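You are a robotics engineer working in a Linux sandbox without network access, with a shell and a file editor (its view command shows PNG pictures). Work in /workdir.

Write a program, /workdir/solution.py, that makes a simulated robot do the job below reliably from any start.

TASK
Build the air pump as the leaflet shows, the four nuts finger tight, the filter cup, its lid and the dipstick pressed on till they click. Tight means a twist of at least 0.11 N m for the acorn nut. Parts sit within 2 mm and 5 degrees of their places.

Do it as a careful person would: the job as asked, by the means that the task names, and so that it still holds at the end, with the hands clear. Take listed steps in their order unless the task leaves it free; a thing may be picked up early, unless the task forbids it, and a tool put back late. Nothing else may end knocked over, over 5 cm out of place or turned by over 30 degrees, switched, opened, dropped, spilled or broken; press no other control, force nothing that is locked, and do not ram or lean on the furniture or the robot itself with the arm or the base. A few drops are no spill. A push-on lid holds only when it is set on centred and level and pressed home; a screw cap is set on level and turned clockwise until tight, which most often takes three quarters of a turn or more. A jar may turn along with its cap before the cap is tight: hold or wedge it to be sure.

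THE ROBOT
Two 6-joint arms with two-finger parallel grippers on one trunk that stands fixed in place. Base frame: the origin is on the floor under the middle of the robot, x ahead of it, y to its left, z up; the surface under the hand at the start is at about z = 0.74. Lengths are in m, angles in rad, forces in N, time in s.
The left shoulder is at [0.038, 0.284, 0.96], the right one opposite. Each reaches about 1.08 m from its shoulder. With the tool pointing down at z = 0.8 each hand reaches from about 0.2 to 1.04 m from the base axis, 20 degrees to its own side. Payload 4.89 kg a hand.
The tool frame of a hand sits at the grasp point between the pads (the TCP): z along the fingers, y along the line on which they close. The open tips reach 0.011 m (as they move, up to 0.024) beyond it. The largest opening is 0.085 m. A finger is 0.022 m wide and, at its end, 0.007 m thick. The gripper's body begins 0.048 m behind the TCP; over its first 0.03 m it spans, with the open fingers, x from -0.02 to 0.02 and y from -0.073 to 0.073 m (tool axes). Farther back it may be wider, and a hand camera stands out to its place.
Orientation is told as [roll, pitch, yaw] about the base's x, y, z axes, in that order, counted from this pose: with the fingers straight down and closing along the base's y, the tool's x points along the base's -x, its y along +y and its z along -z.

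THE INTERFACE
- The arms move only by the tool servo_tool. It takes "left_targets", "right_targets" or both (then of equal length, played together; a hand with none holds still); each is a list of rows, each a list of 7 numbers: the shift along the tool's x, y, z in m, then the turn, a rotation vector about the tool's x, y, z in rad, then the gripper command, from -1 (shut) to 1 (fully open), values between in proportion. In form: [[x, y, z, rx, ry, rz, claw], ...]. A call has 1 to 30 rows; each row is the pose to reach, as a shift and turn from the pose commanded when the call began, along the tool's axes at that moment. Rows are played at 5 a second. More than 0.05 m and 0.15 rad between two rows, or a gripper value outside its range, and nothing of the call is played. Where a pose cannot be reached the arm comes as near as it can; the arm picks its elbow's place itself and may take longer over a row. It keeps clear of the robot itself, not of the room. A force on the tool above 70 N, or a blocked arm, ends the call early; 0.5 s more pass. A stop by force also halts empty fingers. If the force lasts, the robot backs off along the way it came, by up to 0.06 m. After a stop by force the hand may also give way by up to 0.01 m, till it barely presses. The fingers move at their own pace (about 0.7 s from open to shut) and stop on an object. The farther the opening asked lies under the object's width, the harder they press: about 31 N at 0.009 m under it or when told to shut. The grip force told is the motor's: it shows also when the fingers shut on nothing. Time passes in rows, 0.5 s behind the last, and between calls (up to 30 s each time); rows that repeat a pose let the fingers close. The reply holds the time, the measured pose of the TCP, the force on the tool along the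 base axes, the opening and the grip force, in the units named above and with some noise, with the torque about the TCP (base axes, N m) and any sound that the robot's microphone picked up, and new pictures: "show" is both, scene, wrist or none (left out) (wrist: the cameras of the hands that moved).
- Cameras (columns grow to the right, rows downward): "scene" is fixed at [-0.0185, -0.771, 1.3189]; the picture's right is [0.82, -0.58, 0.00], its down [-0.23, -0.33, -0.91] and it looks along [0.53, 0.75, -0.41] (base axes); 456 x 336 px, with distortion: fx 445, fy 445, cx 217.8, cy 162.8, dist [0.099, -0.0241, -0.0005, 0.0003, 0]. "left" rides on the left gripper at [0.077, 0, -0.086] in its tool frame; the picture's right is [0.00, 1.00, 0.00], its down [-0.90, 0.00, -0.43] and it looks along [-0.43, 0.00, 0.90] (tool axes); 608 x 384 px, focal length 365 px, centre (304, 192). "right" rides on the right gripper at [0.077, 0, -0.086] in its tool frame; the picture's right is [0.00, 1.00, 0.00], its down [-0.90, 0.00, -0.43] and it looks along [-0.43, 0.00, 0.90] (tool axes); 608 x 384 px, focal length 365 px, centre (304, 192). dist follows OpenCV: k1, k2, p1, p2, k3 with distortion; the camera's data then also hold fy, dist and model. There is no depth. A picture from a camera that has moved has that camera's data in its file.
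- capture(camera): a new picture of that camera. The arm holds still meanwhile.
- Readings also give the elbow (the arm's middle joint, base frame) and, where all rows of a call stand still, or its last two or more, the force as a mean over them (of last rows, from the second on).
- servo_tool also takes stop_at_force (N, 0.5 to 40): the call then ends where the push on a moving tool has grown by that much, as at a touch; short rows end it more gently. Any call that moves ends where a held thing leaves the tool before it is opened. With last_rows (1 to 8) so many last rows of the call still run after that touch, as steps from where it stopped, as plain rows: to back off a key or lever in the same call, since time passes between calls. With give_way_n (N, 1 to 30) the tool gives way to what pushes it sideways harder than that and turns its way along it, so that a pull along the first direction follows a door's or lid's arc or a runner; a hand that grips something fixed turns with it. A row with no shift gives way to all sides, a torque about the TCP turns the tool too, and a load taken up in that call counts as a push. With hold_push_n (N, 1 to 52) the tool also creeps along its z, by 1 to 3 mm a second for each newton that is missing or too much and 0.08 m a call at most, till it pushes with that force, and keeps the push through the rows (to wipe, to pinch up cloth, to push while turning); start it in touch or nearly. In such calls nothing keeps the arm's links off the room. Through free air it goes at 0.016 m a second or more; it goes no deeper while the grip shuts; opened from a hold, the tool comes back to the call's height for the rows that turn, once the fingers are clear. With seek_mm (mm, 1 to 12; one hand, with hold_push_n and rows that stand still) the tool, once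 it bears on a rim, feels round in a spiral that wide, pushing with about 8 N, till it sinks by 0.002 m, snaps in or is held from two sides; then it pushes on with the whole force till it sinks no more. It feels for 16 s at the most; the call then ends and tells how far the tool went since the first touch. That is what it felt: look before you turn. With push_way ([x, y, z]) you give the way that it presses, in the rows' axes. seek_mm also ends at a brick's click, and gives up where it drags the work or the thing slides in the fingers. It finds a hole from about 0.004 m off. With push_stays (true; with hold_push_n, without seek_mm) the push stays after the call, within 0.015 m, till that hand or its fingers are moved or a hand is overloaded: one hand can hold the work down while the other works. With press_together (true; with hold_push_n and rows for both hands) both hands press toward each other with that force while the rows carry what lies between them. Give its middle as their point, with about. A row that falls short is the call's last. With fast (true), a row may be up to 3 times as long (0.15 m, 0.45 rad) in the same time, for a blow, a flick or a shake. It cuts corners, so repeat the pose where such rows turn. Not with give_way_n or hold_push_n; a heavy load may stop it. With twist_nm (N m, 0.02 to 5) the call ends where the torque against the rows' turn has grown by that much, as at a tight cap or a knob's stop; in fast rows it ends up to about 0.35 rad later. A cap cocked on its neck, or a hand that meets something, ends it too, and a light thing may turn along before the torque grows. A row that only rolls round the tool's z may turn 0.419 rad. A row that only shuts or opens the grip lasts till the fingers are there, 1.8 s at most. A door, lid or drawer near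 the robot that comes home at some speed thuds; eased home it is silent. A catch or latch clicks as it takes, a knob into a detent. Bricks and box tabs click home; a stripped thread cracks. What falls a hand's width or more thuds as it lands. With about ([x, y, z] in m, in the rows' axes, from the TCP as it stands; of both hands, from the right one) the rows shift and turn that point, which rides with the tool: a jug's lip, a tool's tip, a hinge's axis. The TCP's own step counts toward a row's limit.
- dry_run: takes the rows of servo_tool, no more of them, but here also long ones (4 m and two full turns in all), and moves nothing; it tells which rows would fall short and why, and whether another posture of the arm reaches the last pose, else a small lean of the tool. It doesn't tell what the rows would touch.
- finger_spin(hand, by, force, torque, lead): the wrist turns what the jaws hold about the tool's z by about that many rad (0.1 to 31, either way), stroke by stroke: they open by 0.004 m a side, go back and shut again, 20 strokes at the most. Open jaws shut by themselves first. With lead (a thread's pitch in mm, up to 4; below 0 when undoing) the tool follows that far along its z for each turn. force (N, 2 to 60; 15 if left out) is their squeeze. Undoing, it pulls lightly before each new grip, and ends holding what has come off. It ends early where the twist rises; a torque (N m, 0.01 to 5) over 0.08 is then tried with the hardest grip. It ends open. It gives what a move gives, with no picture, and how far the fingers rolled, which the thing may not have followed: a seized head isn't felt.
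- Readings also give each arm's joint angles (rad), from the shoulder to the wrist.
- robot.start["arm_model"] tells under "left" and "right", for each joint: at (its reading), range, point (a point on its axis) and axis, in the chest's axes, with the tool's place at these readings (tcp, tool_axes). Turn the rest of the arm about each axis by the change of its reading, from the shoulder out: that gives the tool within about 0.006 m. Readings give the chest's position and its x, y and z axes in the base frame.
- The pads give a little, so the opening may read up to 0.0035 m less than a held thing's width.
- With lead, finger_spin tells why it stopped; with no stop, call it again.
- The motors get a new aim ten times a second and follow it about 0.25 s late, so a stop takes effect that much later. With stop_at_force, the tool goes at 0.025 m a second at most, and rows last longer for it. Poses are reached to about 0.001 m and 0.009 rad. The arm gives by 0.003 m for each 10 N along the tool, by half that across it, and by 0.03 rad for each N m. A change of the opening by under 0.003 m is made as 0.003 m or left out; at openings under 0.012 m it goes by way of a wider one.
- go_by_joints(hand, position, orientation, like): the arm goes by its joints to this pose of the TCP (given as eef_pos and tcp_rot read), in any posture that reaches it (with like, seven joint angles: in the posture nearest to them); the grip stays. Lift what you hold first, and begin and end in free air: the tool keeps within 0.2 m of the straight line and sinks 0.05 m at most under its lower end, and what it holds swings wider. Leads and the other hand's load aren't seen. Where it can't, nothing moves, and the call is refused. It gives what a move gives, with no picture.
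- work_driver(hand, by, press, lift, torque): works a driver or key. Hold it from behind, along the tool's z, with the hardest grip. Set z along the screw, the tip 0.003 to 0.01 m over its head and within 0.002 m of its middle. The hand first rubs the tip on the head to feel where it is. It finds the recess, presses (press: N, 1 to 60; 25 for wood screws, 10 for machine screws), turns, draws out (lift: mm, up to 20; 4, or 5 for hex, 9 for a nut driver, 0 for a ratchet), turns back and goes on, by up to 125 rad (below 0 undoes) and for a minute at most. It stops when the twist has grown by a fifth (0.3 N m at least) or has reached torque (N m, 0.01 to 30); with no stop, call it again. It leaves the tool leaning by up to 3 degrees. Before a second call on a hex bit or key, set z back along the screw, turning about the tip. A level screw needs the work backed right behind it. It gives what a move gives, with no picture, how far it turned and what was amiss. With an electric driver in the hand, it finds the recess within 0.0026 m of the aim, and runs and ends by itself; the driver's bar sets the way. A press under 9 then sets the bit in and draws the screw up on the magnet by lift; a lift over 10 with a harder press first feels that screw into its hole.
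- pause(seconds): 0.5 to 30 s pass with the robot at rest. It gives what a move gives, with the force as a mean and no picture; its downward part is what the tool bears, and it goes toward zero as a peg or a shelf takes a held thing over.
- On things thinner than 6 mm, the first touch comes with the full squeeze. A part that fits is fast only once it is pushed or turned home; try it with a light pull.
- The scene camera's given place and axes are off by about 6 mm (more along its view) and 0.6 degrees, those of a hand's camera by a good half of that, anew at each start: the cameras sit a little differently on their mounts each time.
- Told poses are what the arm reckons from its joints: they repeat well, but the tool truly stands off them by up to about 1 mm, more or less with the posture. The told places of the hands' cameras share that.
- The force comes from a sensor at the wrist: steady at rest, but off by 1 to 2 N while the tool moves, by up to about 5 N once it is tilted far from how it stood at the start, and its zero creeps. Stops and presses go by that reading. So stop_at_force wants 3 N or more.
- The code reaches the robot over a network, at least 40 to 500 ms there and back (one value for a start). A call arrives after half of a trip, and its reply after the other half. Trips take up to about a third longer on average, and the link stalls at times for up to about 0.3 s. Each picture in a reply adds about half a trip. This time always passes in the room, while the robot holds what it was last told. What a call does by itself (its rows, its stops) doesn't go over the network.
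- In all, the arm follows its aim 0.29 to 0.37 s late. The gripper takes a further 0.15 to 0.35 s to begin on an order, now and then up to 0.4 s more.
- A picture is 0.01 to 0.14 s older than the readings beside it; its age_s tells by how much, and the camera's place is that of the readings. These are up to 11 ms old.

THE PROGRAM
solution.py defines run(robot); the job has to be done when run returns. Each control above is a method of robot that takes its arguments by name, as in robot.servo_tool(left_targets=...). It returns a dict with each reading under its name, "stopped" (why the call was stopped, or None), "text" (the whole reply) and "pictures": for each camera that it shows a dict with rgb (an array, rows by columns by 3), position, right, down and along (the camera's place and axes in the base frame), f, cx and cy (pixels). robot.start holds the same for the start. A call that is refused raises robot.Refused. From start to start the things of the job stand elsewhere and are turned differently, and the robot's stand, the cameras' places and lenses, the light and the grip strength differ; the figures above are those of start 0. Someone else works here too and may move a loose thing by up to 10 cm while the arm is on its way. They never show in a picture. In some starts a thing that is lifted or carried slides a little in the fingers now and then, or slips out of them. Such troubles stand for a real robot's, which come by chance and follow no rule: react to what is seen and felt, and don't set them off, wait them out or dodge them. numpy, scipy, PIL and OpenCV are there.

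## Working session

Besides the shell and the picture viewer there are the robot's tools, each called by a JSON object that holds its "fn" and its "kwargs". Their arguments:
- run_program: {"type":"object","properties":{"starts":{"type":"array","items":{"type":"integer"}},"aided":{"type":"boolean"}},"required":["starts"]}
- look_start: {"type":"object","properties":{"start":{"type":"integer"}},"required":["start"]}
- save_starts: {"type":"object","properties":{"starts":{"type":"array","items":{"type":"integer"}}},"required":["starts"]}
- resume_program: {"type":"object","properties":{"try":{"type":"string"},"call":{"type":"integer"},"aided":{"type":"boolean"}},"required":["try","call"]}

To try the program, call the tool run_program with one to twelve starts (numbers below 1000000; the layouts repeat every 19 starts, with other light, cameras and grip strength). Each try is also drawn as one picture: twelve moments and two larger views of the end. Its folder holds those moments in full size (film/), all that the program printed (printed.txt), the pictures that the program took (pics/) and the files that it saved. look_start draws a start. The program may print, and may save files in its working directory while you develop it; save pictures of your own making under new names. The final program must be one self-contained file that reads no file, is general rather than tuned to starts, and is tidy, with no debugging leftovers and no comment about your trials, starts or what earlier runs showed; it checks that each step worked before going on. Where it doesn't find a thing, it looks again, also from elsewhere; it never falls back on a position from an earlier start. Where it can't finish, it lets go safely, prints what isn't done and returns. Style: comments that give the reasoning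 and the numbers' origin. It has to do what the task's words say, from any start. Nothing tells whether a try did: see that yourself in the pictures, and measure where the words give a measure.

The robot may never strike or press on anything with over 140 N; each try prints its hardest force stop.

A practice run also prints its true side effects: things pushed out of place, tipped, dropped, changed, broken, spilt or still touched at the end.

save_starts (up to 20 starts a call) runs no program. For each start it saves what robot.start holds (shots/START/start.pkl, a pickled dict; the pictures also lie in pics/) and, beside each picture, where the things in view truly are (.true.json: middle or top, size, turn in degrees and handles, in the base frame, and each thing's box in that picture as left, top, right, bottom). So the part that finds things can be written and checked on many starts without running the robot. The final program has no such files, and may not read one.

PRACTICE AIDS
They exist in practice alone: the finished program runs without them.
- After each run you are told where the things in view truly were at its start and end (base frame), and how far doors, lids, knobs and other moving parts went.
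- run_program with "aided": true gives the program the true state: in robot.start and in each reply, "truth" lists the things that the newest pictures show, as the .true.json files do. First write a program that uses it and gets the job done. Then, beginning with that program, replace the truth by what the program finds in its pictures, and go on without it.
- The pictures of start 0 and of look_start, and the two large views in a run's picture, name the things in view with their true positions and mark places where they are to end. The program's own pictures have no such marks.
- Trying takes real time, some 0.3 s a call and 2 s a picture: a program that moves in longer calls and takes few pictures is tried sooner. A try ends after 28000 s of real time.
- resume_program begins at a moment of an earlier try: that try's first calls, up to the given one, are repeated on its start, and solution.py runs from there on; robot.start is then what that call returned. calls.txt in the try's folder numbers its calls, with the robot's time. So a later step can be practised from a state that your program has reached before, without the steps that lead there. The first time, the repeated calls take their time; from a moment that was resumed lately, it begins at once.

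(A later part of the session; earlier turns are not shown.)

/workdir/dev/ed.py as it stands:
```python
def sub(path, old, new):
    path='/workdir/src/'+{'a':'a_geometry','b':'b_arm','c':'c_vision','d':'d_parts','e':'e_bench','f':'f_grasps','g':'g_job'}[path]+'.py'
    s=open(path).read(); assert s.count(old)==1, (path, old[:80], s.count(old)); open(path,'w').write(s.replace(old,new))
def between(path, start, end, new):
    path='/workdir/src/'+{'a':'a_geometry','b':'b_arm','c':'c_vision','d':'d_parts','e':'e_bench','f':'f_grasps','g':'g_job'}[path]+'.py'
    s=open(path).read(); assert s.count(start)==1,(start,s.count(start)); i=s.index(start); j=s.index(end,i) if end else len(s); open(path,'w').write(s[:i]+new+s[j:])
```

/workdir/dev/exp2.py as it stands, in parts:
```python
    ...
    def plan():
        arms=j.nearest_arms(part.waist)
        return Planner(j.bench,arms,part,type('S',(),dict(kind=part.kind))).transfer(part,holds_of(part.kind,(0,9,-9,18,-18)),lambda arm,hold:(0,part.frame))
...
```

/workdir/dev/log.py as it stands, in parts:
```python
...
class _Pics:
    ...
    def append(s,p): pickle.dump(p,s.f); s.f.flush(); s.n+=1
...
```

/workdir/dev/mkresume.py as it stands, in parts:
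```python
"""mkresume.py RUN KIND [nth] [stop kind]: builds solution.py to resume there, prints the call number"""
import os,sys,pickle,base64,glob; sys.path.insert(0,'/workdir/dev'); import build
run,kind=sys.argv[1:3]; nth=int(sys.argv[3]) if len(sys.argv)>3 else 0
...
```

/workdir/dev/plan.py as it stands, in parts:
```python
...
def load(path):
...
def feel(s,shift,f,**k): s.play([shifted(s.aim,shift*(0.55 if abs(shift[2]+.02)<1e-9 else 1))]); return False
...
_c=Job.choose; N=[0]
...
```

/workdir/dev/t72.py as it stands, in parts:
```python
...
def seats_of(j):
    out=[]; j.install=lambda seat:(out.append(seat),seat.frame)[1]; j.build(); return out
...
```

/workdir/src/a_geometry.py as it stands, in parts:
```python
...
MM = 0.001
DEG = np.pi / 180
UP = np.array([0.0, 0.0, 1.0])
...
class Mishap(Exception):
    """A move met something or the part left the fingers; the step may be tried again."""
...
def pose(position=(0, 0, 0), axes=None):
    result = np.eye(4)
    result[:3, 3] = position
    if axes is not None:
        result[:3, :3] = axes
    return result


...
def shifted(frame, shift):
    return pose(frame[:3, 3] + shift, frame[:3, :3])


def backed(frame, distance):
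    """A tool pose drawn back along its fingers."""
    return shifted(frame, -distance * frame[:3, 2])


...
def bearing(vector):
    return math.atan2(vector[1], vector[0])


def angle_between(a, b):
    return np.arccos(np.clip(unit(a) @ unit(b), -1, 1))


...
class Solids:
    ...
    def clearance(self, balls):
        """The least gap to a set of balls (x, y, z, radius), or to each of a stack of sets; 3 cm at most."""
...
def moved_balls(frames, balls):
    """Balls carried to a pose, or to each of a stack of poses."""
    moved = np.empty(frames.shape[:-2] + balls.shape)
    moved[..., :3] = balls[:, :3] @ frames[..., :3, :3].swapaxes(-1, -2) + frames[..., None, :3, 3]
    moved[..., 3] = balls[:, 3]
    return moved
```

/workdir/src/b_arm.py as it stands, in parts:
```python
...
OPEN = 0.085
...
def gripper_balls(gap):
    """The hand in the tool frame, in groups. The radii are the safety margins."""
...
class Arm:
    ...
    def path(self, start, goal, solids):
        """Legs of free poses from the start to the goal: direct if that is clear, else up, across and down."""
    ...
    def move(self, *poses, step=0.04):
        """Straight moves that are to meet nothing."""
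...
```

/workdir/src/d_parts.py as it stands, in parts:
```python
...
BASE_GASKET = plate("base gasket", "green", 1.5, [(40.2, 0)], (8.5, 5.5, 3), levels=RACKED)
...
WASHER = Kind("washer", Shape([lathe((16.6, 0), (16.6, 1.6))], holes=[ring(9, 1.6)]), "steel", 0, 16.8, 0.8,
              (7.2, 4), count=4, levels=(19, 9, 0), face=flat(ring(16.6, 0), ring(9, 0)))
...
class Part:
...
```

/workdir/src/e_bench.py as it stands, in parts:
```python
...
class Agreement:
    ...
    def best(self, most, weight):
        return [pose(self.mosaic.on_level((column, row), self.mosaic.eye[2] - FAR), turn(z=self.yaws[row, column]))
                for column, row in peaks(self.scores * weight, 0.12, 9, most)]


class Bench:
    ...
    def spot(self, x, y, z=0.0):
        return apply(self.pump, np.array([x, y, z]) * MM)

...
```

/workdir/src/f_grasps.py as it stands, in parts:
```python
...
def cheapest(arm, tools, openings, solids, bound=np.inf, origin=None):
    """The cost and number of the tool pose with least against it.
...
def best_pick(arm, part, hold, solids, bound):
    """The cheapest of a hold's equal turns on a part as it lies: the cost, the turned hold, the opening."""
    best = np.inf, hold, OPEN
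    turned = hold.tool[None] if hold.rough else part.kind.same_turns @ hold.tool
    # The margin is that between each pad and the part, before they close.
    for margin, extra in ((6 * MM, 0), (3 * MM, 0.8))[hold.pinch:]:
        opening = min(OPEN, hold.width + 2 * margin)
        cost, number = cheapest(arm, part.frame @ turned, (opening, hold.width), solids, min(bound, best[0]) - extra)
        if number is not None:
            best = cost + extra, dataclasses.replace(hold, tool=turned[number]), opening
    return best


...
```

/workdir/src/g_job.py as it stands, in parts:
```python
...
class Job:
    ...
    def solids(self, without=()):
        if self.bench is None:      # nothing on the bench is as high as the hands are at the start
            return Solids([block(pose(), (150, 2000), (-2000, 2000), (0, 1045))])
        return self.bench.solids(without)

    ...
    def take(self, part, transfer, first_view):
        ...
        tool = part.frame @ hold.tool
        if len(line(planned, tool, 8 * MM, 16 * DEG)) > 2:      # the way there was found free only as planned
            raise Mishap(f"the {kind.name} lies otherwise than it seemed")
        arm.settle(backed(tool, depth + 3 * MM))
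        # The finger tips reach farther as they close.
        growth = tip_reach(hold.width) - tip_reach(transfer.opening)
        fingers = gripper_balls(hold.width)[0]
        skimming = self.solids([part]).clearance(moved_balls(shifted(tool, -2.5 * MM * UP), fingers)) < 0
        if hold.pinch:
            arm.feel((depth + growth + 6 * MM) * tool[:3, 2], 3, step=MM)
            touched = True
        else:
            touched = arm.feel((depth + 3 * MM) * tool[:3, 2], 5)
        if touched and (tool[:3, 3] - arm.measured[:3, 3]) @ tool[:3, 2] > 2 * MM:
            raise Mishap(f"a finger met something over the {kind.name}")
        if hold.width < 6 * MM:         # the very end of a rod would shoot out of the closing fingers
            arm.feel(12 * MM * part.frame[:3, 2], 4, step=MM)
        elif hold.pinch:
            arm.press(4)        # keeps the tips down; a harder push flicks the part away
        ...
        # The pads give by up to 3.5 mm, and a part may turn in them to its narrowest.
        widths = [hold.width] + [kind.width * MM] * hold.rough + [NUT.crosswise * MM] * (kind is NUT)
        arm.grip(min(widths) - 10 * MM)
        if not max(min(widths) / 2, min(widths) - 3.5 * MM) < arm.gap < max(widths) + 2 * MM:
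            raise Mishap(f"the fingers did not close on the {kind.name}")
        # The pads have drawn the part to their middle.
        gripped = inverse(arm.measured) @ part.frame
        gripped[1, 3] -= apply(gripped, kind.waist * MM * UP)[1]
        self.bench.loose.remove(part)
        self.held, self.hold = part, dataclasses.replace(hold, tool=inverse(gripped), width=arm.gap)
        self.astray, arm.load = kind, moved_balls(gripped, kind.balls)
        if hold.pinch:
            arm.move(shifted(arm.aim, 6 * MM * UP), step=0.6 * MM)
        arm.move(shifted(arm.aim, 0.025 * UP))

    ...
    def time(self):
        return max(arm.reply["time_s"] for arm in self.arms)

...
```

{"fn": "run_program", "kwargs": {"starts": [351,354,350,353,349,352,342,344,343,357], "aided": false}}

```text
start 351: the program ran to its end; ended at 1826 s after 586 calls; force stops 0; side effects: none; picture: runs/035_start351/film.png
truly, at the start (base frame, m): base gasket middle [0.476, 0.129, 0.762], turned -99.0 degrees; copper gasket middle [0.399, 0.237, 0.762], turned -87.0 degrees; head gasket middle [0.479, 0.242, 0.762], turned -90.0 degrees; valve plate middle [0.385, 0.127, 0.765], turned -90.0 degrees; finned cylinder middle [0.311, -0.04, 0.77], turned 113.0 degrees; intake valve middle [0.367, -0.15, 0.748], turned 140.0 degrees; outlet valve middle [0.299, -0.262, 0.748], turned 97.0 degrees; cylinder head middle [0.343, 0.361, 0.756], turned 177.0 degrees; stud washer middle [0.485, -0.215, 0.76], turned -90.0 degrees; stud washer middle [0.485, -0.265, 0.76], turned -90.0 degrees; stud washer middle [0.485, -0.315, 0.76], turned -90.0 degrees; stud washer middle [0.485, -0.365, 0.76], turned -90.0 degrees; filter element middle [0.436, -0.446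, 0.751], turned -89.0 degrees; acorn nut middle [0.332, -0.408, 0.747], turned 78.0 degrees; acorn nut middle [0.514, -0.01, 0.747], turned 74.0 degrees; acorn nut middle [0.422, -0.337, 0.747], turned 40.0 degrees
truly, at the end (base frame, m): head gasket middle [0.44, -0.07, 0.897], turned -90.0 degrees; valve plate middle [0.441, -0.07, 0.892], turned -90.0 degrees; finned cylinder middle [0.44, -0.07, 0.856], turned 90.0 degrees; cylinder head middle [0.44, -0.078, 0.914], turned -90.0 degrees; stud washer middle [0.421, -0.039, 0.924], turned -50.0 degrees; stud washer middle [0.459, -0.101, 0.924], turned -72.0 degrees; stud washer middle [0.459, -0.039, 0.924], turned -60.0 degrees; stud washer middle [0.421, -0.101, 0.924], turned -57.0 degrees; acorn nut middle [0.46, -0.039, 0.936], turned 165.0 degrees; acorn nut middle [0.42, -0.039, 0.936], turned -22.0 degrees; acorn nut middle [0.46, -0.101, 0.936], turned -145.0 degrees; acorn nut middle [0.421, -0.101, 0.936], turned -136.0 degrees; filter cup middle [0.44, -0.065, 0.933], turned -102.0 degrees; filter lid middle [0.44, -0.065, 0.947], turned 24.0 degrees; oil dipstick middle [0.388, -0.07, 0.789], turned -169.0 degrees; rotor vane middle [0.36, -0.735, 0.762], turned 0.0 degrees
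The pump is built.

start 354: the program ran to its end; ended at 2196 s after 722 calls; force stops 0; side effects: none; picture: runs/035_start354/film.png
truly, at the start (base frame, m): base gasket middle [0.83, 0.427, 0.762], turned -90.0 degrees; copper gasket middle [0.735, 0.542, 0.762], turned -90.0 degrees; head gasket middle [0.836, 0.535, 0.762], turned -94.0 degrees; valve plate middle [0.746, 0.437, 0.765], turned -76.0 degrees; finned cylinder middle [0.683, 0.189, 0.77], turned -97.0 degrees; intake valve middle [0.669, 0.098, 0.748], turned 58.0 degrees; outlet valve middle [0.782, 0.347, 0.748], turned -71.0 degrees; cylinder head middle [0.668, 0.655, 0.756], turned 36.0 degrees; stud washer middle [0.835, 0.085, 0.76], turned -90.0 degrees; stud washer middle [0.835, 0.035, 0.76], turned -90.0 degrees; stud washer middle [0.835, -0.015, 0.76], turned -90.0 degrees; stud washer middle [0.835, -0.065, 0.76], turned -90.0 degrees; filter element middle [0.886, 0.19, 0.751], turned -45.0 degrees; acorn nut middle [0.882, 0.302, 0.747], turned 114.0 degrees; acorn nut middle [0.638, 0.323, 0.747], turned 81.0 degrees; acorn nut middle [0.618, 0.147, 0.747], turned -117.0 degrees
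truly, at the end (base frame, m): base gasket middle [0.79, 0.23, 0.826], turned -90.0 degrees; copper gasket middle [0.79, 0.23, 0.887], turned -90.0 degrees; head gasket middle [0.79, 0.23, 0.897], turned -90.0 degrees; valve plate middle [0.79, 0.229, 0.892], turned -90.0 degrees; finned cylinder middle [0.79, 0.23, 0.856], turned -90.0 degrees; cylinder head middle [0.79, 0.221, 0.914], turned -90.0 degrees; stud washer middle [0.77, 0.261, 0.924], turned -77.0 degrees; stud washer middle [0.77, 0.199, 0.924], turned -18.0 degrees; acorn nut middle [0.771, 0.199, 0.936], turned 107.0 degrees; acorn nut middle [0.771, 0.261, 0.936], turned 36.0 degrees; acorn nut middle [0.81, 0.199, 0.936], turned -25.0 degrees; filter cup middle [0.79, 0.234, 0.933], turned 44.0 degrees; filter lid middle [0.79, 0.234, 0.947], turned 135.0 degrees; oil dipstick middle [0.738, 0.23, 0.789], turned 154.0 degrees
Trying again: the left hand was stopped: stopped in row 6 (left hand): the held thing left the tool; the commanded pose is now the measured one.
Trying again: the left hand was stopped: stopped in row 1 (left hand): the held thing left the tool; the commanded pose is now the measured one.
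Trying again: the left hand was stopped: stopped in row 7 (left hand): the held thing left the tool; the commanded pose is now the measured one.
The pump is built.

start 350: the program ran to its end; ended at 2081 s after 629 calls; force stops 0; side effects: none; picture: runs/035_start350/film.png
truly, at the start (base frame, m): base gasket middle [0.58, 0.279, 0.762], turned -94.0 degrees; copper gasket middle [0.483, 0.389, 0.762], turned -94.0 degrees; head gasket middle [0.583, 0.399, 0.762], turned -87.0 degrees; valve plate middle [0.485, 0.277, 0.765], turned -90.0 degrees; finned cylinder middle [0.433, 0.006, 0.77], turned 100.0 degrees; intake valve middle [0.393, -0.139, 0.748], turned 38.0 degrees; outlet valve middle [0.348, 0.023, 0.748], turned -22.0 degrees; cylinder head middle [0.389, 0.364, 0.756], turned 67.0 degrees; stud washer middle [0.585, -0.065, 0.76], turned -90.0 degrees; stud washer middle [0.584, -0.13, 0.75], turned -88.0 degrees; stud washer middle [0.585, -0.165, 0.76], turned -90.0 degrees; stud washer middle [0.585, -0.215, 0.76], turned -90.0 degrees; filter element middle [0.597, -0.318, 0.751], turned -146.0 degrees; acorn nut middle [0.506, -0.257, 0.747], turned -21.0 degrees; acorn nut middle [0.621, -0.042, 0.747], turned -21.0 degrees; acorn nut middle [0.646, 0.116, 0.747], turned -161.0 degrees
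truly, at the end (base frame, m): base gasket middle [0.54, 0.08, 0.826], turned -90.0 degrees; copper gasket middle [0.54, 0.08, 0.887], turned -90.0 degrees; head gasket middle [0.54, 0.08, 0.897], turned -90.0 degrees; valve plate middle [0.541, 0.08, 0.892], turned -90.0 degrees; finned cylinder middle [0.54, 0.08, 0.856], turned 90.0 degrees; cylinder head middle [0.54, 0.071, 0.914], turned -90.0 degrees; stud washer middle [0.56, 0.112, 0.924], turned -85.0 degrees; stud washer middle [0.52, 0.111, 0.924], turned -76.0 degrees; stud washer middle [0.559, 0.049, 0.924], turned -64.0 degrees; stud washer middle [0.521, 0.049, 0.924], turned -71.0 degrees; filter element middle [0.541, 0.084, 0.944], turned -86.0 degrees; acorn nut middle [0.559, 0.111, 0.936], turned -134.0 degrees; acorn nut middle [0.52, 0.049, 0.936], turned 42.0 degrees; acorn nut middle [0.521, 0.111, 0.936], turned 159.0 degrees; acorn nut middle [0.56, 0.049, 0.936], turned 156.0 degrees; filter cup middle [0.54, 0.084, 0.933], turned 31.0 degrees
Trying again: the fingers did not close on the washer.
The pump is built.

start 353: the program ran to its end; ended at 2201 s after 743 calls; force stops 3, the hardest at 70 N; side effects: none; picture: runs/035_start353/film.png
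truly, at the start (base frame, m): base gasket middle [0.481, 0.178, 0.762], turned -100.0 degrees; copper gasket middle [0.395, 0.294, 0.762], turned -74.0 degrees; head gasket middle [0.48, 0.292, 0.762], turned -90.0 degrees; valve plate middle [0.385, 0.177, 0.765], turned -90.0 degrees; finned cylinder middle [0.301, 0.06, 0.77], turned 135.0 degrees; outlet valve middle [0.355, -0.311, 0.748], turned -102.0 degrees; cylinder head middle [0.284, 0.355, 0.756], turned -88.0 degrees; stud washer middle [0.485, -0.165, 0.76], turned -90.0 degrees; stud washer middle [0.486, -0.23, 0.75], turned -93.0 degrees; stud washer middle [0.485, -0.265, 0.76], turned -90.0 degrees; stud washer middle [0.485, -0.315, 0.76], turned -90.0 degrees; filter element middle [0.493, -0.105, 0.751], turned -88.0 degrees; acorn nut middle [0.38, -0.208, 0.747], turned -19.0 degrees; acorn nut middle [0.445, -0.231, 0.747], turned 148.0 degrees; acorn nut middle [0.394, -0.118, 0.747], turned -71.0 degrees; acorn nut middle [0.257, -0.03, 0.747], turned 76.0 degrees
truly, at the end (base frame, m): valve plate middle [0.44, -0.021, 0.892], turned 90.0 degrees; finned cylinder middle [0.44, -0.02, 0.856], turned 90.0 degrees; cylinder head middle [0.441, -0.029, 0.914], turned -90.0 degrees; stud washer middle [0.42, -0.051, 0.924], turned -92.0 degrees; stud washer middle [0.421, 0.011, 0.924], turned -19.0 degrees; stud washer middle [0.46, -0.051, 0.924], turned -62.0 degrees; filter element middle [0.441, -0.016, 0.944], turned -73.0 degrees; acorn nut middle [0.459, -0.051, 0.936], turned -144.0 degrees; acorn nut middle [0.46, 0.011, 0.936], turned 159.0 degrees; acorn nut middle [0.421, 0.011, 0.936], turned -142.0 degrees; acorn nut middle [0.42, -0.051, 0.936], turned -10.0 degrees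; filter cup middle [0.441, -0.016, 0.933], turned -17.0 degrees; filter lid middle [0.441, -0.016, 0.947], turned -17.0 degrees; oil dipstick middle [0.388, -0.02, 0.789], turned -168.0 degrees; rotor vane middle [0.36, -0.685, 0.762], turned 0.0 degrees; rotor vane middle [0.36, -0.721, 0.762], turned 0.0 degrees
Trying again: the fingers did not close on the washer.
Trying again: the right hand was stopped: stopped in row 2 (right hand): the held thing left the tool; the commanded pose is now the measured one.
Trying again: the fingers did not close on the washer.
Trying again: the washer has slipped out of the fingers.
Trying again: the right hand was stopped: stopped in row 1 (right hand): the force on the tool passed its limit at 70 N (the readings are from after the stop); the commanded pose is now the measured one.
Trying again: the right hand was stopped: stopped in row 2 (right hand): the force on the tool passed its limit at 70 N (the readings are from after the stop); the commanded pose is now the measured one.
Trying again: the right hand was stopped: stopped in row 2 (right hand): the held thing left the tool; the commanded pose is now the measured one.
Trying again: the right hand was stopped: stopped in row 3 (right hand): the held thing left the tool; the commanded pose is now the measured one.
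Trying again: the right hand was stopped: stopped in row 1 (right hand): the force on the tool passed its limit at 70 N (the readings are from after the stop); the commanded pose is now the measured one.
Trying again: the right hand was stopped: stopped in row 2 (right hand): the held thing left the tool; the commanded pose is now the measured one.
The pump is built.

start 349: the program ran to its end; ended at 2121 s after 666 calls; force stops 0; side effects: none; picture: runs/035_start349/film.png
truly, at the start (base frame, m): base gasket middle [0.723, 0.223, 0.762], turned -94.0 degrees; copper gasket middle [0.637, 0.338, 0.762], turned -90.0 degrees; head gasket middle [0.73, 0.342, 0.762], turned -90.0 degrees; valve plate middle [0.635, 0.227, 0.765], turned -90.0 degrees; finned cylinder middle [0.555, 0.095, 0.77], turned 44.0 degrees; intake valve middle [0.608, -0.026, 0.748], turned -143.0 degrees; outlet valve middle [0.504, -0.209, 0.748], turned -20.0 degrees; cylinder head middle [0.516, 0.324, 0.756], turned 84.0 degrees; stud washer middle [0.735, -0.115, 0.76], turned -90.0 degrees; stud washer middle [0.735, -0.165, 0.76], turned -90.0 degrees; stud washer middle [0.735, -0.215, 0.76], turned -90.0 degrees; stud washer middle [0.735, -0.265, 0.76], turned -90.0 degrees; filter element middle [0.792, -0.025, 0.751], turned 26.0 degrees; acorn nut middle [0.695, -0.34, 0.747], turned -56.0 degrees; acorn nut middle [0.689, -0.147, 0.747], turned -50.0 degrees; acorn nut middle [0.775, -0.153, 0.747], turned 159.0 degrees
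truly, at the end (base frame, m): base gasket middle [0.69, 0.029, 0.826], turned -90.0 degrees; copper gasket middle [0.69, 0.03, 0.887], turned -90.0 degrees; head gasket middle [0.69, 0.03, 0.897], turned -90.0 degrees; valve plate middle [0.69, 0.03, 0.892], turned 90.0 degrees; finned cylinder middle [0.69, 0.03, 0.856], turned 91.0 degrees; cylinder head middle [0.69, 0.022, 0.914], turned -90.0 degrees; filter element middle [0.69, 0.034, 0.944], turned -19.0 degrees; acorn nut middle [0.671, 0.061, 0.936], turned 37.0 degrees; acorn nut middle [0.67, -0.001, 0.936], turned 165.0 degrees; acorn nut middle [0.709, -0.001, 0.936], turned 34.0 degrees; filter cup middle [0.69, 0.034, 0.933], turned 9.0 degrees; filter lid middle [0.69, 0.034, 0.947], turned -155.0 degrees; oil dipstick middle [0.638, 0.03, 0.789], turned -176.0 degrees; rotor vane middle [0.61, -0.671, 0.762], turned 0.0 degrees
Trying again: the left hand fell short.
Trying again: the acorn nut is not where it was.
Trying again: a finger met something over the acorn nut.
Trying again: the right hand has no free way.
The pump is built.

start 352: the program ran to its end; ended at 2061 s after 574 calls; force stops 0; side effects: none; picture: runs/035_start352/film.png
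truly, at the start (base frame, m): base gasket middle [0.585, 0.329, 0.762], turned -84.0 degrees; copper gasket middle [0.489, 0.444, 0.762], turned -92.0 degrees; head gasket middle [0.58, 0.442, 0.762], turned -90.0 degrees; valve plate middle [0.483, 0.327, 0.765], turned -85.0 degrees; finned cylinder middle [0.407, 0.2, 0.77], turned -99.0 degrees; outlet valve middle [0.627, -0.144, 0.748], turned -176.0 degrees; cylinder head middle [0.4, 0.564, 0.756], turned 162.0 degrees; stud washer middle [0.585, -0.015, 0.76], turned -90.0 degrees; stud washer middle [0.585, -0.065, 0.76], turned -90.0 degrees; stud washer middle [0.585, -0.115, 0.76], turned -90.0 degrees; stud washer middle [0.585, -0.165, 0.76], turned -90.0 degrees; filter element middle [0.503, -0.118, 0.751], turned 179.0 degrees; acorn nut middle [0.642, 0.09, 0.747], turned -36.0 degrees; acorn nut middle [0.353, -0.215, 0.747], turned -135.0 degrees; acorn nut middle [0.481, -0.063, 0.747], turned 1.0 degrees; acorn nut middle [0.436, -0.301, 0.747], turned 162.0 degrees
truly, at the end (base frame, m): head gasket middle [0.54, 0.13, 0.897], turned -90.0 degrees; valve plate middle [0.539, 0.129, 0.892], turned -90.0 degrees; finned cylinder middle [0.54, 0.13, 0.856], turned -90.0 degrees; cylinder head middle [0.54, 0.121, 0.914], turned -90.0 degrees; stud washer middle [0.52, 0.161, 0.924], turned -73.0 degrees; stud washer middle [0.52, 0.099, 0.924], turned -72.0 degrees; acorn nut middle [0.521, 0.161, 0.936], turned 97.0 degrees; acorn nut middle [0.521, 0.099, 0.936], turned 166.0 degrees; acorn nut middle [0.56, 0.099, 0.936], turned 155.0 degrees; filter cup middle [0.54, 0.133, 0.933], turned 41.0 degrees; filter lid middle [0.54, 0.133, 0.947], turned -4.0 degrees; oil dipstick middle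 [0.488, 0.13, 0.789], turned -165.0 degrees; rotor vane middle [0.46, -0.571, 0.762], turned 0.0 degrees; rotor vane middle [0.46, -0.535, 0.762], turned 0.0 degrees; cylinder liner middle [0.58, -0.685, 0.758], turned -50.0 degrees
The pump is built.

start 342: the program ran to its end; ended at 1818 s after 587 calls; force stops 0; side effects: none; picture: runs/035_start342/film.png
truly, at the start (base frame, m): base gasket middle [0.583, 0.282, 0.762], turned -86.0 degrees; copper gasket middle [0.479, 0.388, 0.762], turned -87.0 degrees; head gasket middle [0.568, 0.389, 0.762], turned -83.0 degrees; valve plate middle [0.501, 0.28, 0.765], turned -90.0 degrees; finned cylinder middle [0.364, 0.103, 0.77], turned -92.0 degrees; intake valve middle [0.638, -0.217, 0.748], turned 170.0 degrees; outlet valve middle [0.432, 0.087, 0.748], turned 65.0 degrees; cylinder head middle [0.373, 0.382, 0.756], turned -108.0 degrees; stud washer middle [0.585, -0.065, 0.76], turned -90.0 degrees; stud washer middle [0.585, -0.115, 0.76], turned -90.0 degrees; stud washer middle [0.585, -0.165, 0.76], turned -90.0 degrees; stud washer middle [0.585, -0.215, 0.76], turned -90.0 degrees; filter element middle [0.553, -0.35, 0.751], turned 110.0 degrees; acorn nut middle [0.46, 0.045, 0.747], turned -16.0 degrees; acorn nut middle [0.538, 0.183, 0.747], turned 19.0 degrees; acorn nut middle [0.623, -0.317, 0.747], turned -53.0 degrees
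truly, at the end (base frame, m): base gasket middle [0.54, 0.08, 0.826], turned -90.0 degrees; copper gasket middle [0.54, 0.08, 0.887], turned -90.0 degrees; head gasket middle [0.54, 0.08, 0.897], turned -90.0 degrees; valve plate middle [0.54, 0.08, 0.892], turned -90.0 degrees; finned cylinder middle [0.54, 0.08, 0.856], turned -90.0 degrees; cylinder head middle [0.541, 0.071, 0.914], turned -90.0 degrees; stud washer middle [0.52, 0.048, 0.924], turned -74.0 degrees; stud washer middle [0.56, 0.111, 0.924], turned -105.0 degrees; stud washer middle [0.56, 0.049, 0.924], turned -77.0 degrees; stud washer middle [0.52, 0.111, 0.924], turned -71.0 degrees; filter element middle [0.541, 0.083, 0.944], turned -145.0 degrees; acorn nut middle [0.521, 0.111, 0.936], turned 157.0 degrees; acorn nut middle [0.521, 0.049, 0.936], turned -19.0 degrees; acorn nut middle [0.56, 0.049, 0.936], turned 155.0 degrees; acorn nut middle [0.56, 0.111, 0.936], turned 107.0 degrees; filter cup middle [0.541, 0.084, 0.933], turned -179.0 degrees
The pump is built.

start 344: the program ran to its end; ended at 1780 s after 610 calls; force stops 0; side effects: none; picture: runs/035_start344/film.png
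truly, at the start (base frame, m): base gasket middle [0.536, 0.235, 0.762], turned -89.0 degrees; copper gasket middle [0.45, 0.344, 0.762], turned -86.0 degrees; head gasket middle [0.53, 0.342, 0.762], turned -90.0 degrees; valve plate middle [0.439, 0.233, 0.765], turned -85.0 degrees; finned cylinder middle [0.391, -0.106, 0.77], turned 91.0 degrees; intake valve middle [0.557, -0.056, 0.748], turned -171.0 degrees; outlet valve middle [0.409, 0.052, 0.748], turned -69.0 degrees; cylinder head middle [0.309, 0.368, 0.756], turned 156.0 degrees; stud washer middle [0.535, -0.115, 0.76], turned -90.0 degrees; stud washer middle [0.535, -0.165, 0.76], turned -90.0 degrees; acorn nut middle [0.439, 0.112, 0.747], turned -48.0 degrees; acorn nut middle [0.327, 0.1, 0.747], turned -31.0 degrees; acorn nut middle [0.356, 0.032, 0.747], turned 13.0 degrees; acorn nut middle [0.514, -0.383, 0.747], turned -118.0 degrees; filter cup middle [0.575, -0.41, 0.749], turned -167.0 degrees; filter lid middle [0.415, -0.372, 0.754], turned -16.0 degrees
truly, at the end (base frame, m): base gasket middle [0.49, 0.03, 0.826], turned -91.0 degrees; copper gasket middle [0.49, 0.03, 0.887], turned -89.0 degrees; head gasket middle [0.49, 0.03, 0.897], turned -90.0 degrees; valve plate middle [0.49, 0.03, 0.892], turned -90.0 degrees; finned cylinder middle [0.49, 0.03, 0.856], turned 90.0 degrees; cylinder head middle [0.49, 0.021, 0.914], turned -90.0 degrees; acorn nut middle [0.471, 0.061, 0.936], turned -19.0 degrees; acorn nut middle [0.47, -0.001, 0.936], turned 169.0 degrees; acorn nut middle [0.51, 0.061, 0.936], turned -134.0 degrees; filter cup middle [0.49, 0.034, 0.933], turned -76.0 degrees; filter lid middle [0.49, 0.034, 0.947], turned 74.0 degrees; oil dipstick middle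 [0.438, 0.03, 0.789], turned 169.0 degrees; rotor vane middle [0.41, -0.671, 0.762], turned 0.0 degrees; rotor vane middle [0.41, -0.635, 0.762], turned 0.0 degrees; cylinder liner middle [0.53, -0.785, 0.758], turned -50.0 degrees; end plate middle [0.53, -0.67, 0.747], turned -115.0 degrees
Trying again: the right hand has no free way.
The pump is built.

start 343: the program ran to its end; ended at 2116 s after 691 calls; force stops 0; side effects: none; picture: runs/035_start343/film.png
truly, at the start (base frame, m): base gasket middle [0.478, 0.183, 0.762], turned -87.0 degrees; copper gasket middle [0.39, 0.294, 0.762], turned -92.0 degrees; head gasket middle [0.48, 0.292, 0.762], turned -90.0 degrees; valve plate middle [0.392, 0.184, 0.765], turned -87.0 degrees; finned cylinder middle [0.297, 0.072, 0.77], turned 1.0 degrees; intake valve middle [0.492, -0.098, 0.748], turned -104.0 degrees; outlet valve middle [0.241, -0.195, 0.748], turned -63.0 degrees; cylinder head middle [0.38, 0.413, 0.756], turned -165.0 degrees; stud washer middle [0.485, -0.165, 0.76], turned -90.0 degrees; stud washer middle [0.485, -0.215, 0.76], turned -90.0 degrees; stud washer middle [0.485, -0.265, 0.76], turned -90.0 degrees; stud washer middle [0.485, -0.315, 0.76], turned -90.0 degrees; filter element middle [0.434, -0.247, 0.751], turned -166.0 degrees; acorn nut middle [0.533, -0.089, 0.747], turned 103.0 degrees; acorn nut middle [0.375, -0.125, 0.747], turned -16.0 degrees; acorn nut middle [0.444, -0.145, 0.747], turned -173.0 degrees
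truly, at the end (base frame, m): base gasket middle [0.44, -0.02, 0.826], turned -90.0 degrees; copper gasket middle [0.441, -0.021, 0.887], turned -90.0 degrees; valve plate middle [0.441, -0.021, 0.892], turned -90.0 degrees; finned cylinder middle [0.44, -0.02, 0.856], turned -90.0 degrees; cylinder head middle [0.441, -0.028, 0.914], turned -90.0 degrees; stud washer middle [0.46, 0.011, 0.924], turned -88.0 degrees; stud washer middle [0.421, -0.051, 0.924], turned -75.0 degrees; filter element middle [0.44, -0.015, 0.944], turned -77.0 degrees; acorn nut middle [0.42, -0.051, 0.936], turned -137.0 degrees; acorn nut middle [0.459, -0.051, 0.936], turned -147.0 degrees; acorn nut middle [0.421, 0.011, 0.936], turned 158.0 degrees; acorn nut middle [0.46, 0.011, 0.936], turned 105.0 degrees; filter cup middle [0.441, -0.016, 0.933], turned 71.0 degrees; filter lid middle [0.441, -0.016, 0.947], turned 88.0 degrees; oil dipstick middle [0.388, -0.02, 0.789], turned -153.0 degrees; rotor vane middle [0.36, -0.685, 0.762], turned 0.0 degrees
Trying again: the right hand was stopped: stopped in row 4 (right hand): the held thing left the tool; the commanded pose is now the measured one.
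Trying again: the acorn nut does not get down to the bench.
Trying again: the acorn nut does not get down to the bench.
The pump is built.

start 357: the program ran to its end; ended at 1897 s after 636 calls; force stops 0; side effects: none; picture: runs/035_start357/film.png
truly, at the start (base frame, m): base gasket middle [0.534, 0.22, 0.762], turned -94.0 degrees; copper gasket middle [0.435, 0.342, 0.762], turned -90.0 degrees; head gasket middle [0.519, 0.345, 0.762], turned -84.0 degrees; valve plate middle [0.442, 0.228, 0.765], turned -73.0 degrees; finned cylinder middle [0.314, 0.216, 0.77], turned -93.0 degrees; intake valve middle [0.57, -0.187, 0.748], turned -81.0 degrees; outlet valve middle [0.459, 0.152, 0.748], turned -45.0 degrees; cylinder head middle [0.338, 0.377, 0.756], turned -125.0 degrees; stud washer middle [0.535, -0.115, 0.76], turned -90.0 degrees; stud washer middle [0.535, -0.165, 0.76], turned -90.0 degrees; stud washer middle [0.535, -0.215, 0.76], turned -90.0 degrees; stud washer middle [0.535, -0.265, 0.76], turned -90.0 degrees; filter element middle [0.53, -0.409, 0.751], turned -104.0 degrees; acorn nut middle [0.414, -0.059, 0.747], turned -86.0 degrees; acorn nut middle [0.428, -0.168, 0.747], turned -176.0 degrees; acorn nut middle [0.532, 0.112, 0.747], turned -96.0 degrees
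truly, at the end (base frame, m): base gasket middle [0.49, 0.03, 0.826], turned -90.0 degrees; copper gasket middle [0.491, 0.029, 0.887], turned -90.0 degrees; head gasket middle [0.49, 0.03, 0.897], turned -90.0 degrees; valve plate middle [0.491, 0.029, 0.892], turned -90.0 degrees; finned cylinder middle [0.49, 0.03, 0.856], turned -90.0 degrees; cylinder head middle [0.49, 0.021, 0.914], turned -90.0 degrees; stud washer middle [0.47, -0.001, 0.924], turned -73.0 degrees; acorn nut middle [0.47, -0.001, 0.936], turned 168.0 degrees; acorn nut middle [0.471, 0.061, 0.936], turned 159.0 degrees; acorn nut middle [0.509, -0.001, 0.936], turned 157.0 degrees; filter cup middle [0.49, 0.034, 0.933], turned -52.0 degrees; filter lid middle [0.49, 0.034, 0.947], turned -90.0 degrees; oil dipstick middle [0.438, 0.03, 0.789], turned -180.0 degrees; rotor vane middle [0.41, -0.671, 0.762], turned 0.0 degrees; rotor vane middle [0.41, -0.635, 0.762], turned 0.0 degrees; cylinder liner middle [0.53, -0.785, 0.758], turned -50.0 degrees
Trying again: the left hand was stopped: stopped in row 7 (left hand): the held thing left the tool; the commanded pose is now the measured one.
The pump is built.
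```

```bash
cd /workdir; cp -r src src_bak_2240; cat runs/035_start353/printed.txt | cut -c1-140; head -5 runs/035_start353/calls.txt | cut -c1-400; grep -n "70 N\|left the tool" runs/035_start353/calls.txt | cut -c1-260
```

```text
Trying again: the fingers did not close on the washer.
Trying again: the right hand was stopped: stopped in row 2 (right hand): the held thing left the tool; the commanded pose is now the measure
Trying again: the fingers did not close on the washer.
Trying again: the washer has slipped out of the fingers.
Trying again: the right hand was stopped: stopped in row 1 (right hand): the force on the tool passed its limit at 70 N (the readings are fr
Trying again: the right hand was stopped: stopped in row 2 (right hand): the force on the tool passed its limit at 70 N (the readings are fr
Trying again: the right hand was stopped: stopped in row 2 (right hand): the held thing left the tool; the commanded pose is now the measure
Trying again: the right hand was stopped: stopped in row 3 (right hand): the held thing left the tool; the commanded pose is now the measure
Trying again: the right hand was stopped: stopped in row 1 (right hand): the force on the tool passed its limit at 70 N (the readings are fr
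Trying again: the right hand was stopped: stopped in row 2 (right hand): the held thing left the tool; the commanded pose is now the measure
The pump is built.
1 4.9 s servo_tool
2 7.3 s servo_tool
3 8.6 s servo_tool
4 12.6 s servo_tool
5 13.9 s servo_tool
```

```bash
cd /workdir && ls runs/035_start353 runs/035_start353/film; grep -v "servo_tool$" runs/035_start353/calls.txt | cut -c1-200 | head -70; ls runs/035_start353/pics | grep png | tr '\n' ' '; cat runs/035_start353/pics/$(ls runs/035_start353/pics | grep json | sed -n 50p)
```

```text
runs/035_start353:
calls.txt
film
film.png
pics
printed.txt
solution.py

runs/035_start353/film:
00_0s.png
01_50s.png
02_104s.png
03_175s.png
04_289s.png
05_450s.png
06_695s.png
07_905s.png
08_1189s.png
09_1425s.png
10_1785s.png
11_2201s.png
459 1066.7 s finger_spin
460 1128.9 s finger_spin
461 1163.0 s finger_spin
512 1337.5 s finger_spin
513 1399.9 s finger_spin
514 1425.3 s finger_spin
570 1598.5 s finger_spin
571 1660.5 s finger_spin
572 1694.6 s finger_spin
622 1861.7 s finger_spin
623 1923.8 s finger_spin
624 1957.5 s finger_spin
000_left.png 000_right.png 000_scene.png 004_left.png 007_left.png 010_left.png 012_left.png 017_left.png 020_left.png 023_left.png 025_left.png 028_left.png 034_right.png 037_right.png 040_right.png 044_right.png 047_right.png 050_right.png 052_right.png 055_right.png 059_right.png 062_right.png 070_right.png 077_right.png 080_right.png 082_right.png 092_right.png 103_right.png 108_left.png 111_left.png 120_left.png 126_left.png 129_left.png 131_left.png 140_left.png 147_left.png 153_right.png 155_right.png 166_right.png 176_right.png 178_right.png 180_right.png 188_right.png 198_right.png 200_right.png 203_right.png 214_right.png 220_right.png 225_left.png 228_left.png 234_left.png 241_left.png 244_left.png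 253_left.png 259_left.png 261_left.png 264_left.png 270_left.png 277_left.png 279_left.png 282_left.png 289_left.png 295_left.png 301_right.png 303_right.png 310_right.png 318_right.png 320_right.png 322_right.png 340_right.png 343_right.png 355_right.png 358_right.png 366_right.png 371_right.png 374_right.png 376_right.png 392_right.png 395_right.png 397_right.png 407_right.png 409_right.png 411_right.png 425_right.png 427_right.png 429_right.png 438_right.png 444_right.png 447_right.png 454_right.png 462_right.png 464_right.png 466_right.png 472_right.png 481_right.png 483_right.png 492_right.png 498_right.png 501_right.png 508_right.png 518_right.png 520_right.png 522_right.png 529_right.png 538_left.png 541_left.png 549_left.png 555_left.png 558_left.png 565_left.png 575_left.png 580_right.png 582_right.png 589_right.png 598_right.png 600_right.png 611_right.png 617_right.png 619_right.png 626_right.png 636_right.png 638_right.png 640_right.png 647_right.png 653_right.png 655_right.png 663_right.png 669_right.png 671_right.png 679_right.png 690_right.png 692_right.png 695_right.png 702_right.png 715_right.png 717_right.png 720_right.png 729_right.png 735_right.png 737_right.png 739_right.png 747_right.png 760_right.png 762_right.png 764_right.png 772_right.png 782_right.png 786_right.png 794_right.png 806_right.png {"position": [0.2889, 0.201, 0.835], "right": [-0.9992, -0.0383, -0.0048], "down": [-0.0225, 0.4783, 0.8779], "along": [-0.0313, 0.8773, -0.4789], "f": 364.8, "cx": 304.0, "cy": 192.0, "age_s": 0.07}
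```

```bash
cd /workdir && python3 - <<'EOF'
import cv2,json,numpy as np
d='runs/035_start353/pics/'
ns='318 320 322 340 343 355 358 366 371 374 376 392 395 397 407 409 411 425 427 429 438 444 447 454'.split()
ims=[]
for n in ns:
    im=cv2.imread(d+n+'_right.png'); c=json.load(open(d+n+'_right.json'))
    R=np.array([c['right'],c['down'],c['along']]); q=R@(np.array([.486,-.23,.75])-c['position']); u,v=(q[:2]/q[2]*c['f']+(304,192)).astype(int)
    s=int(np.clip(0.035*365/q[2],40,110)); u=np.clip(u,s,608-s); v=np.clip(v,s,384-s)
    t=cv2.resize(im[v-s:v+s,u-s:u+s],(220,220),interpolation=cv2.INTER_CUBIC); cv2.putText(t,n,(2,14),0,.5,(0,255,255),1); ims.append(t)
    print(n,np.round((np.array(c['position'])-(.44,-.02,.74))*1000),end='; ')
cv2.imwrite('v/a.png',np.vstack([np.hstack(ims[i:i+6]) for i in range(0,24,6)]))
EOF
```

```text
318 [ 19. -99. 344.]; 320 [  46. -235.  180.]; 322 [   1. -255.  172.]; 340 [  46. -234.  179.]; 343 [ -15. -147.  150.]; 355 [  49. -185.  180.]; 358 [  31. -272.  172.]; 366 [  28. -263.  153.]; 371 [  42. -172.  262.]; 374 [  60. -218.  179.]; 376 [  -1. -208.  172.]; 392 [  52. -166.  261.]; 395 [  59. -215.  179.]; 397 [ -24. -168.  151.]; 407 [  69. -219.  261.]; 409 [  61. -173.  179.]; 411 [  -2. -182.  172.]; 425 [  54. -224.  261.]; 427 [  60. -175.  179.]; 429 [  36. -115.  150.]; 438 [  25. -115.  133.]; 444 [  47. -169.  189.]; 447 [  25. -267.  165.]; 454 [  1. -42. 314.]; 
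```

View /workdir/v/a.png

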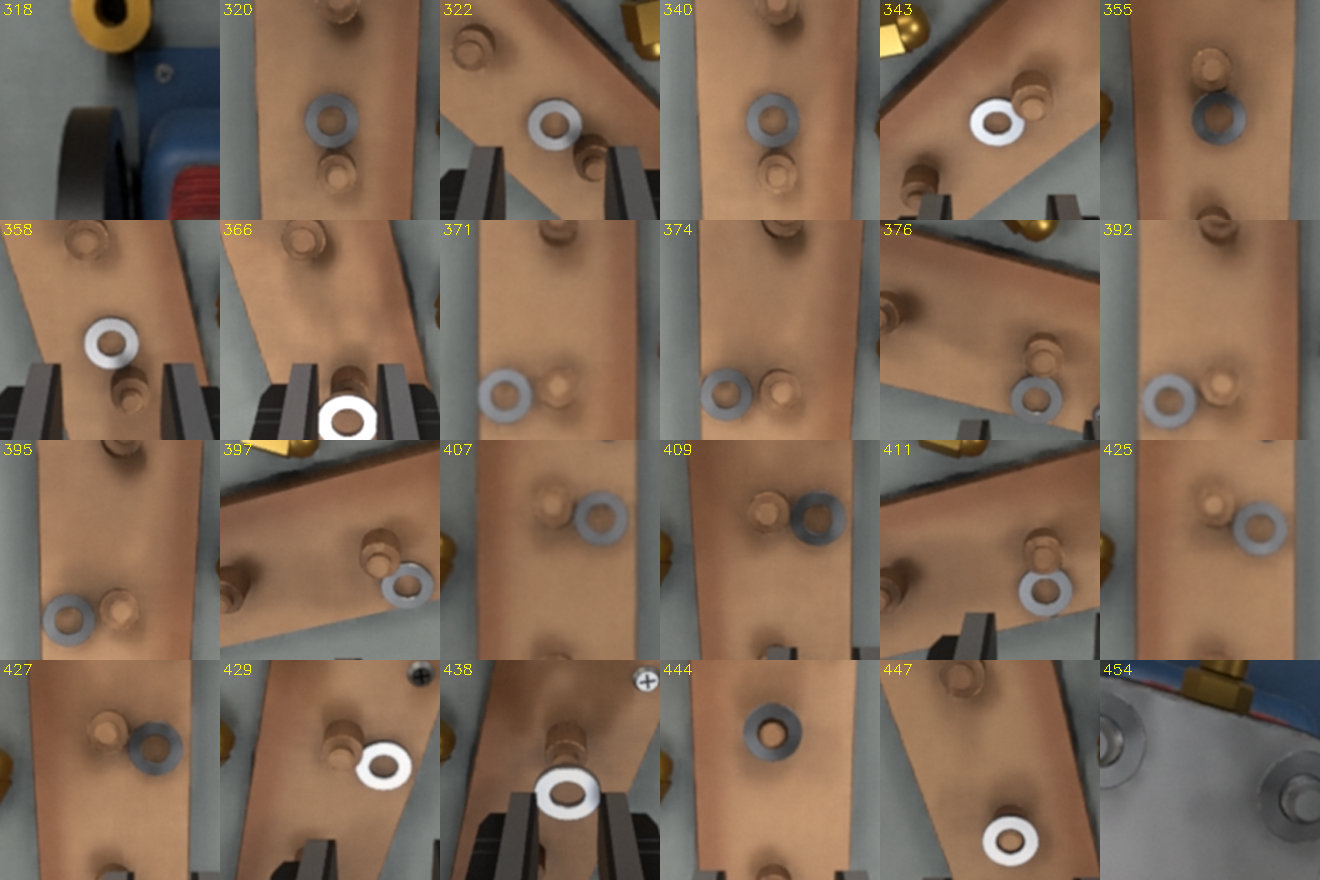

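```bash
cd /workdir && cat > /tmp/e3.py <<'EOF'
import sys; sys.path.insert(0,'/workdir/dev')
from ed import *
sub('f','''    # The margin is that between each pad and the part, before they close.
    for margin, extra in ((6 * MM, 0), (3 * MM, 0.8))[hold.pinch:]:
        opening = min(OPEN, hold.width + 2 * margin)
        cost, number = cheapest(arm, part.frame @ turned, (opening, hold.width), solids, min(bound, best[0]) - extra)
''','''    # The mm between each pad and the part before they close, the mm by which they may close too far, and the cost.
    # A pinch often misses, and then had better shut on nothing than on a peg beside the part.
    for margin, overrun, extra in ((3, 10, 0.8), (3, 0, 5)) if hold.pinch else ((6, 0, 0), (3, 0, 0.8)):
        opening = min(OPEN, hold.width + 2 * margin * MM)
        cost, number = cheapest(arm, part.frame @ turned, (opening, hold.width - overrun * MM), solids,
                                min(bound, best[0]) - extra)
''')
sub('g','''        self.bench.loose.remove(part)
        self.held, self.hold = part''','''        # A pinch that has missed may hold something fixed instead. Up to 10 of these 15 N are the push going off.
        if hold.pinch and arm.feel(12 * MM * UP, 15, step=0.6 * MM):
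            raise Mishap(f"the {kind.name} does not come up with the fingers")
        self.bench.loose.remove(part)
        self.held, self.hold = part''')
sub('g','''        if hold.pinch:
            arm.move(shifted(arm.aim, 6 * MM * UP), step=0.6 * MM)
''','')
EOF
python3 /tmp/e3.py && diff -r src src_bak_2240; cat > dev/t73.py <<'EOF'
"""pinch choices for thin parts lying flat, with growing shun lists"""
from t72 import *
def go(path,kind,xy,z,n):
    j=load('/workdir/runs/%s/bench.pkl'%path); b=j.bench; seats=seats_of(j); k=[i for i,s in enumerate(seats) if s.kind is kind][-1]
    for s in seats[:k]:
        b.loose.remove([q for q in b.loose if q.kind is s.kind][0]); b.built.append(Part(s.kind,s.frame))
    p=[q for q in b.loose if q.kind is kind][0]; p.frame=pose(b.spot(*xy,z)); out=[]; t0=time.time()
    for i in range(n):
        t,_,st=plan._c(j,[p],seats[k])
        if not t: out.append('NONE'); break
        tool=p.frame@t.hold.tool; between=b.solids([p]).clearance(moved_balls(shifted(tool,.003*UP),gripper_balls(round(t.hold.width-.01,4))[0]))<0
        out.append('%s%.0f/%.0f%s'%(t.arm.name[0],bearing(tool[:3,0])/DEG,angle_between(tool[:3,2],-UP)/DEG,'!'*int(between))); t.arm.shunned.append(backed(tool,.04)); j.busy=t.arm
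    return '%s %s %s %.0fs'%(kind.name,xy,' '.join(out),time.time()-t0)
import plan
def f(i): return go(*[('034_start334',WASHER,(46,-210),9.2,16),('034_start334',WASHER,(60,-195),9.2,16),('034_start331',WASHER,(44,-210.5),9.2,10),('034_start331',BASE_GASKET,(-120,-20),0.05,2),('034_start331',WASHER,(-100,-290),0.05,2)][i])
if __name__=='__main__':
    from multiprocessing import Pool
    with Pool(2) as P:
        for r in P.imap(f,range(5)): print(r,flush=True)
EOF
cd dev; OMP_NUM_THREADS=1 timeout 300 python3 t73.py
```

```text
diff -r src/f_grasps.py src_bak_2240/f_grasps.py
143,148c143,146
<     # The mm between each pad and the part before they close, the mm by which they may close too far, and the cost.
<     # A pinch often misses, and then had better shut on nothing than on a peg beside the part.
<     for margin, overrun, extra in ((3, 10, 0.8), (3, 0, 5)) if hold.pinch else ((6, 0, 0), (3, 0, 0.8)):
<         opening = min(OPEN, hold.width + 2 * margin * MM)
<         cost, number = cheapest(arm, part.frame @ turned, (opening, hold.width - overrun * MM), solids,
<                                 min(bound, best[0]) - extra)
---
>     # The margin is that between each pad and the part, before they close.
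>     for margin, extra in ((6 * MM, 0), (3 * MM, 0.8))[hold.pinch:]:
>         opening = min(OPEN, hold.width + 2 * margin)
>         cost, number = cheapest(arm, part.frame @ turned, (opening, hold.width), solids, min(bound, best[0]) - extra)
diff -r src/g_job.py src_bak_2240/g_job.py
285,287d284
<         # A pinch that has missed may hold something fixed instead. Up to 10 of these 15 N are the push going off.
<         if hold.pinch and arm.feel(12 * MM * UP, 15, step=0.6 * MM):
<             raise Mishap(f"the {kind.name} does not come up with the fingers")
290a288,289
>         if hold.pinch:
>             arm.move(shifted(arm.aim, 6 * MM * UP), step=0.6 * MM)
washer (46, -210) r-135/8 r135/8 r-105/8 r105/8 r-75/8 r75/8 r-45/8 r45/8 r-135/8 r135/8 r-105/8 r105/8 r-75/8 r-45/8 r75/8 r45/8 45s
washer (60, -195) r-165/8 r165/8 r-135/8 r135/8 r-45/8 r45/8 r-15/8 l-150/8 l45/8 l-150/8 l45/8 r-165/8 r-45/8 r165/8 r-135/8 r135/8 50s
washer (44, -210.5) r-135/8 r-105/8 r135/8 r-75/8 r105/8 r-45/8 r75/8 r45/8 l-135/8 l45/8 30s
base gasket (-120, -20) NONE 1s
washer (-100, -290) r-165/8 r30/8 4s
```

```bash
cd /workdir && python3 - <<'EOF'
import cv2,json,numpy as np,glob,os
# last close views of lid and dipstick in each try of run 035
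P={351:(.44,-.07),354:(.79,.23),350:(.54,.08),353:(.44,-.02),349:(.69,.03),352:(.54,.13),342:(.54,.08),344:(.49,.03),343:(.44,-.02),357:(.49,.03)}
ims=[]
for s,p in P.items():
    d='runs/035_start%d/'%s; fs=sorted(glob.glob(d+'pics/*.json'),key=lambda f:int(os.path.basename(f).split('_')[0]))
    spins=sum('finger_spin' in l for l in open(d+'calls.txt'))
    for tgt in (np.array([p[0],p[1]+.004,.962]),np.array([p[0]-.052,p[1],.818])):
        for f in fs[::-1]:
            c=json.load(open(f)); R=np.array([c['right'],c['down'],c['along']]); q=R@(tgt-c['position']); u,v=q[:2]/q[2]*c['f']+(304,192)
            if q[2]>0 and q[2]<.3 and abs(u-304)<12 and abs(v-155)<12: break
        im=cv2.imread(f[:-4]+'png'); t=cv2.resize(im[50:270,194:414],(200,200)); cv2.putText(t,'%d spins %d'%(s,spins),(2,14),0,.5,(0,255,255),1); ims.append(t)
ims+=[ims[0]*0]*4
cv2.imwrite('v/a.png',np.vstack([np.hstack(ims[i:i+6]) for i in range(0,24,6)]))
EOF
```

```text
(no output)
```

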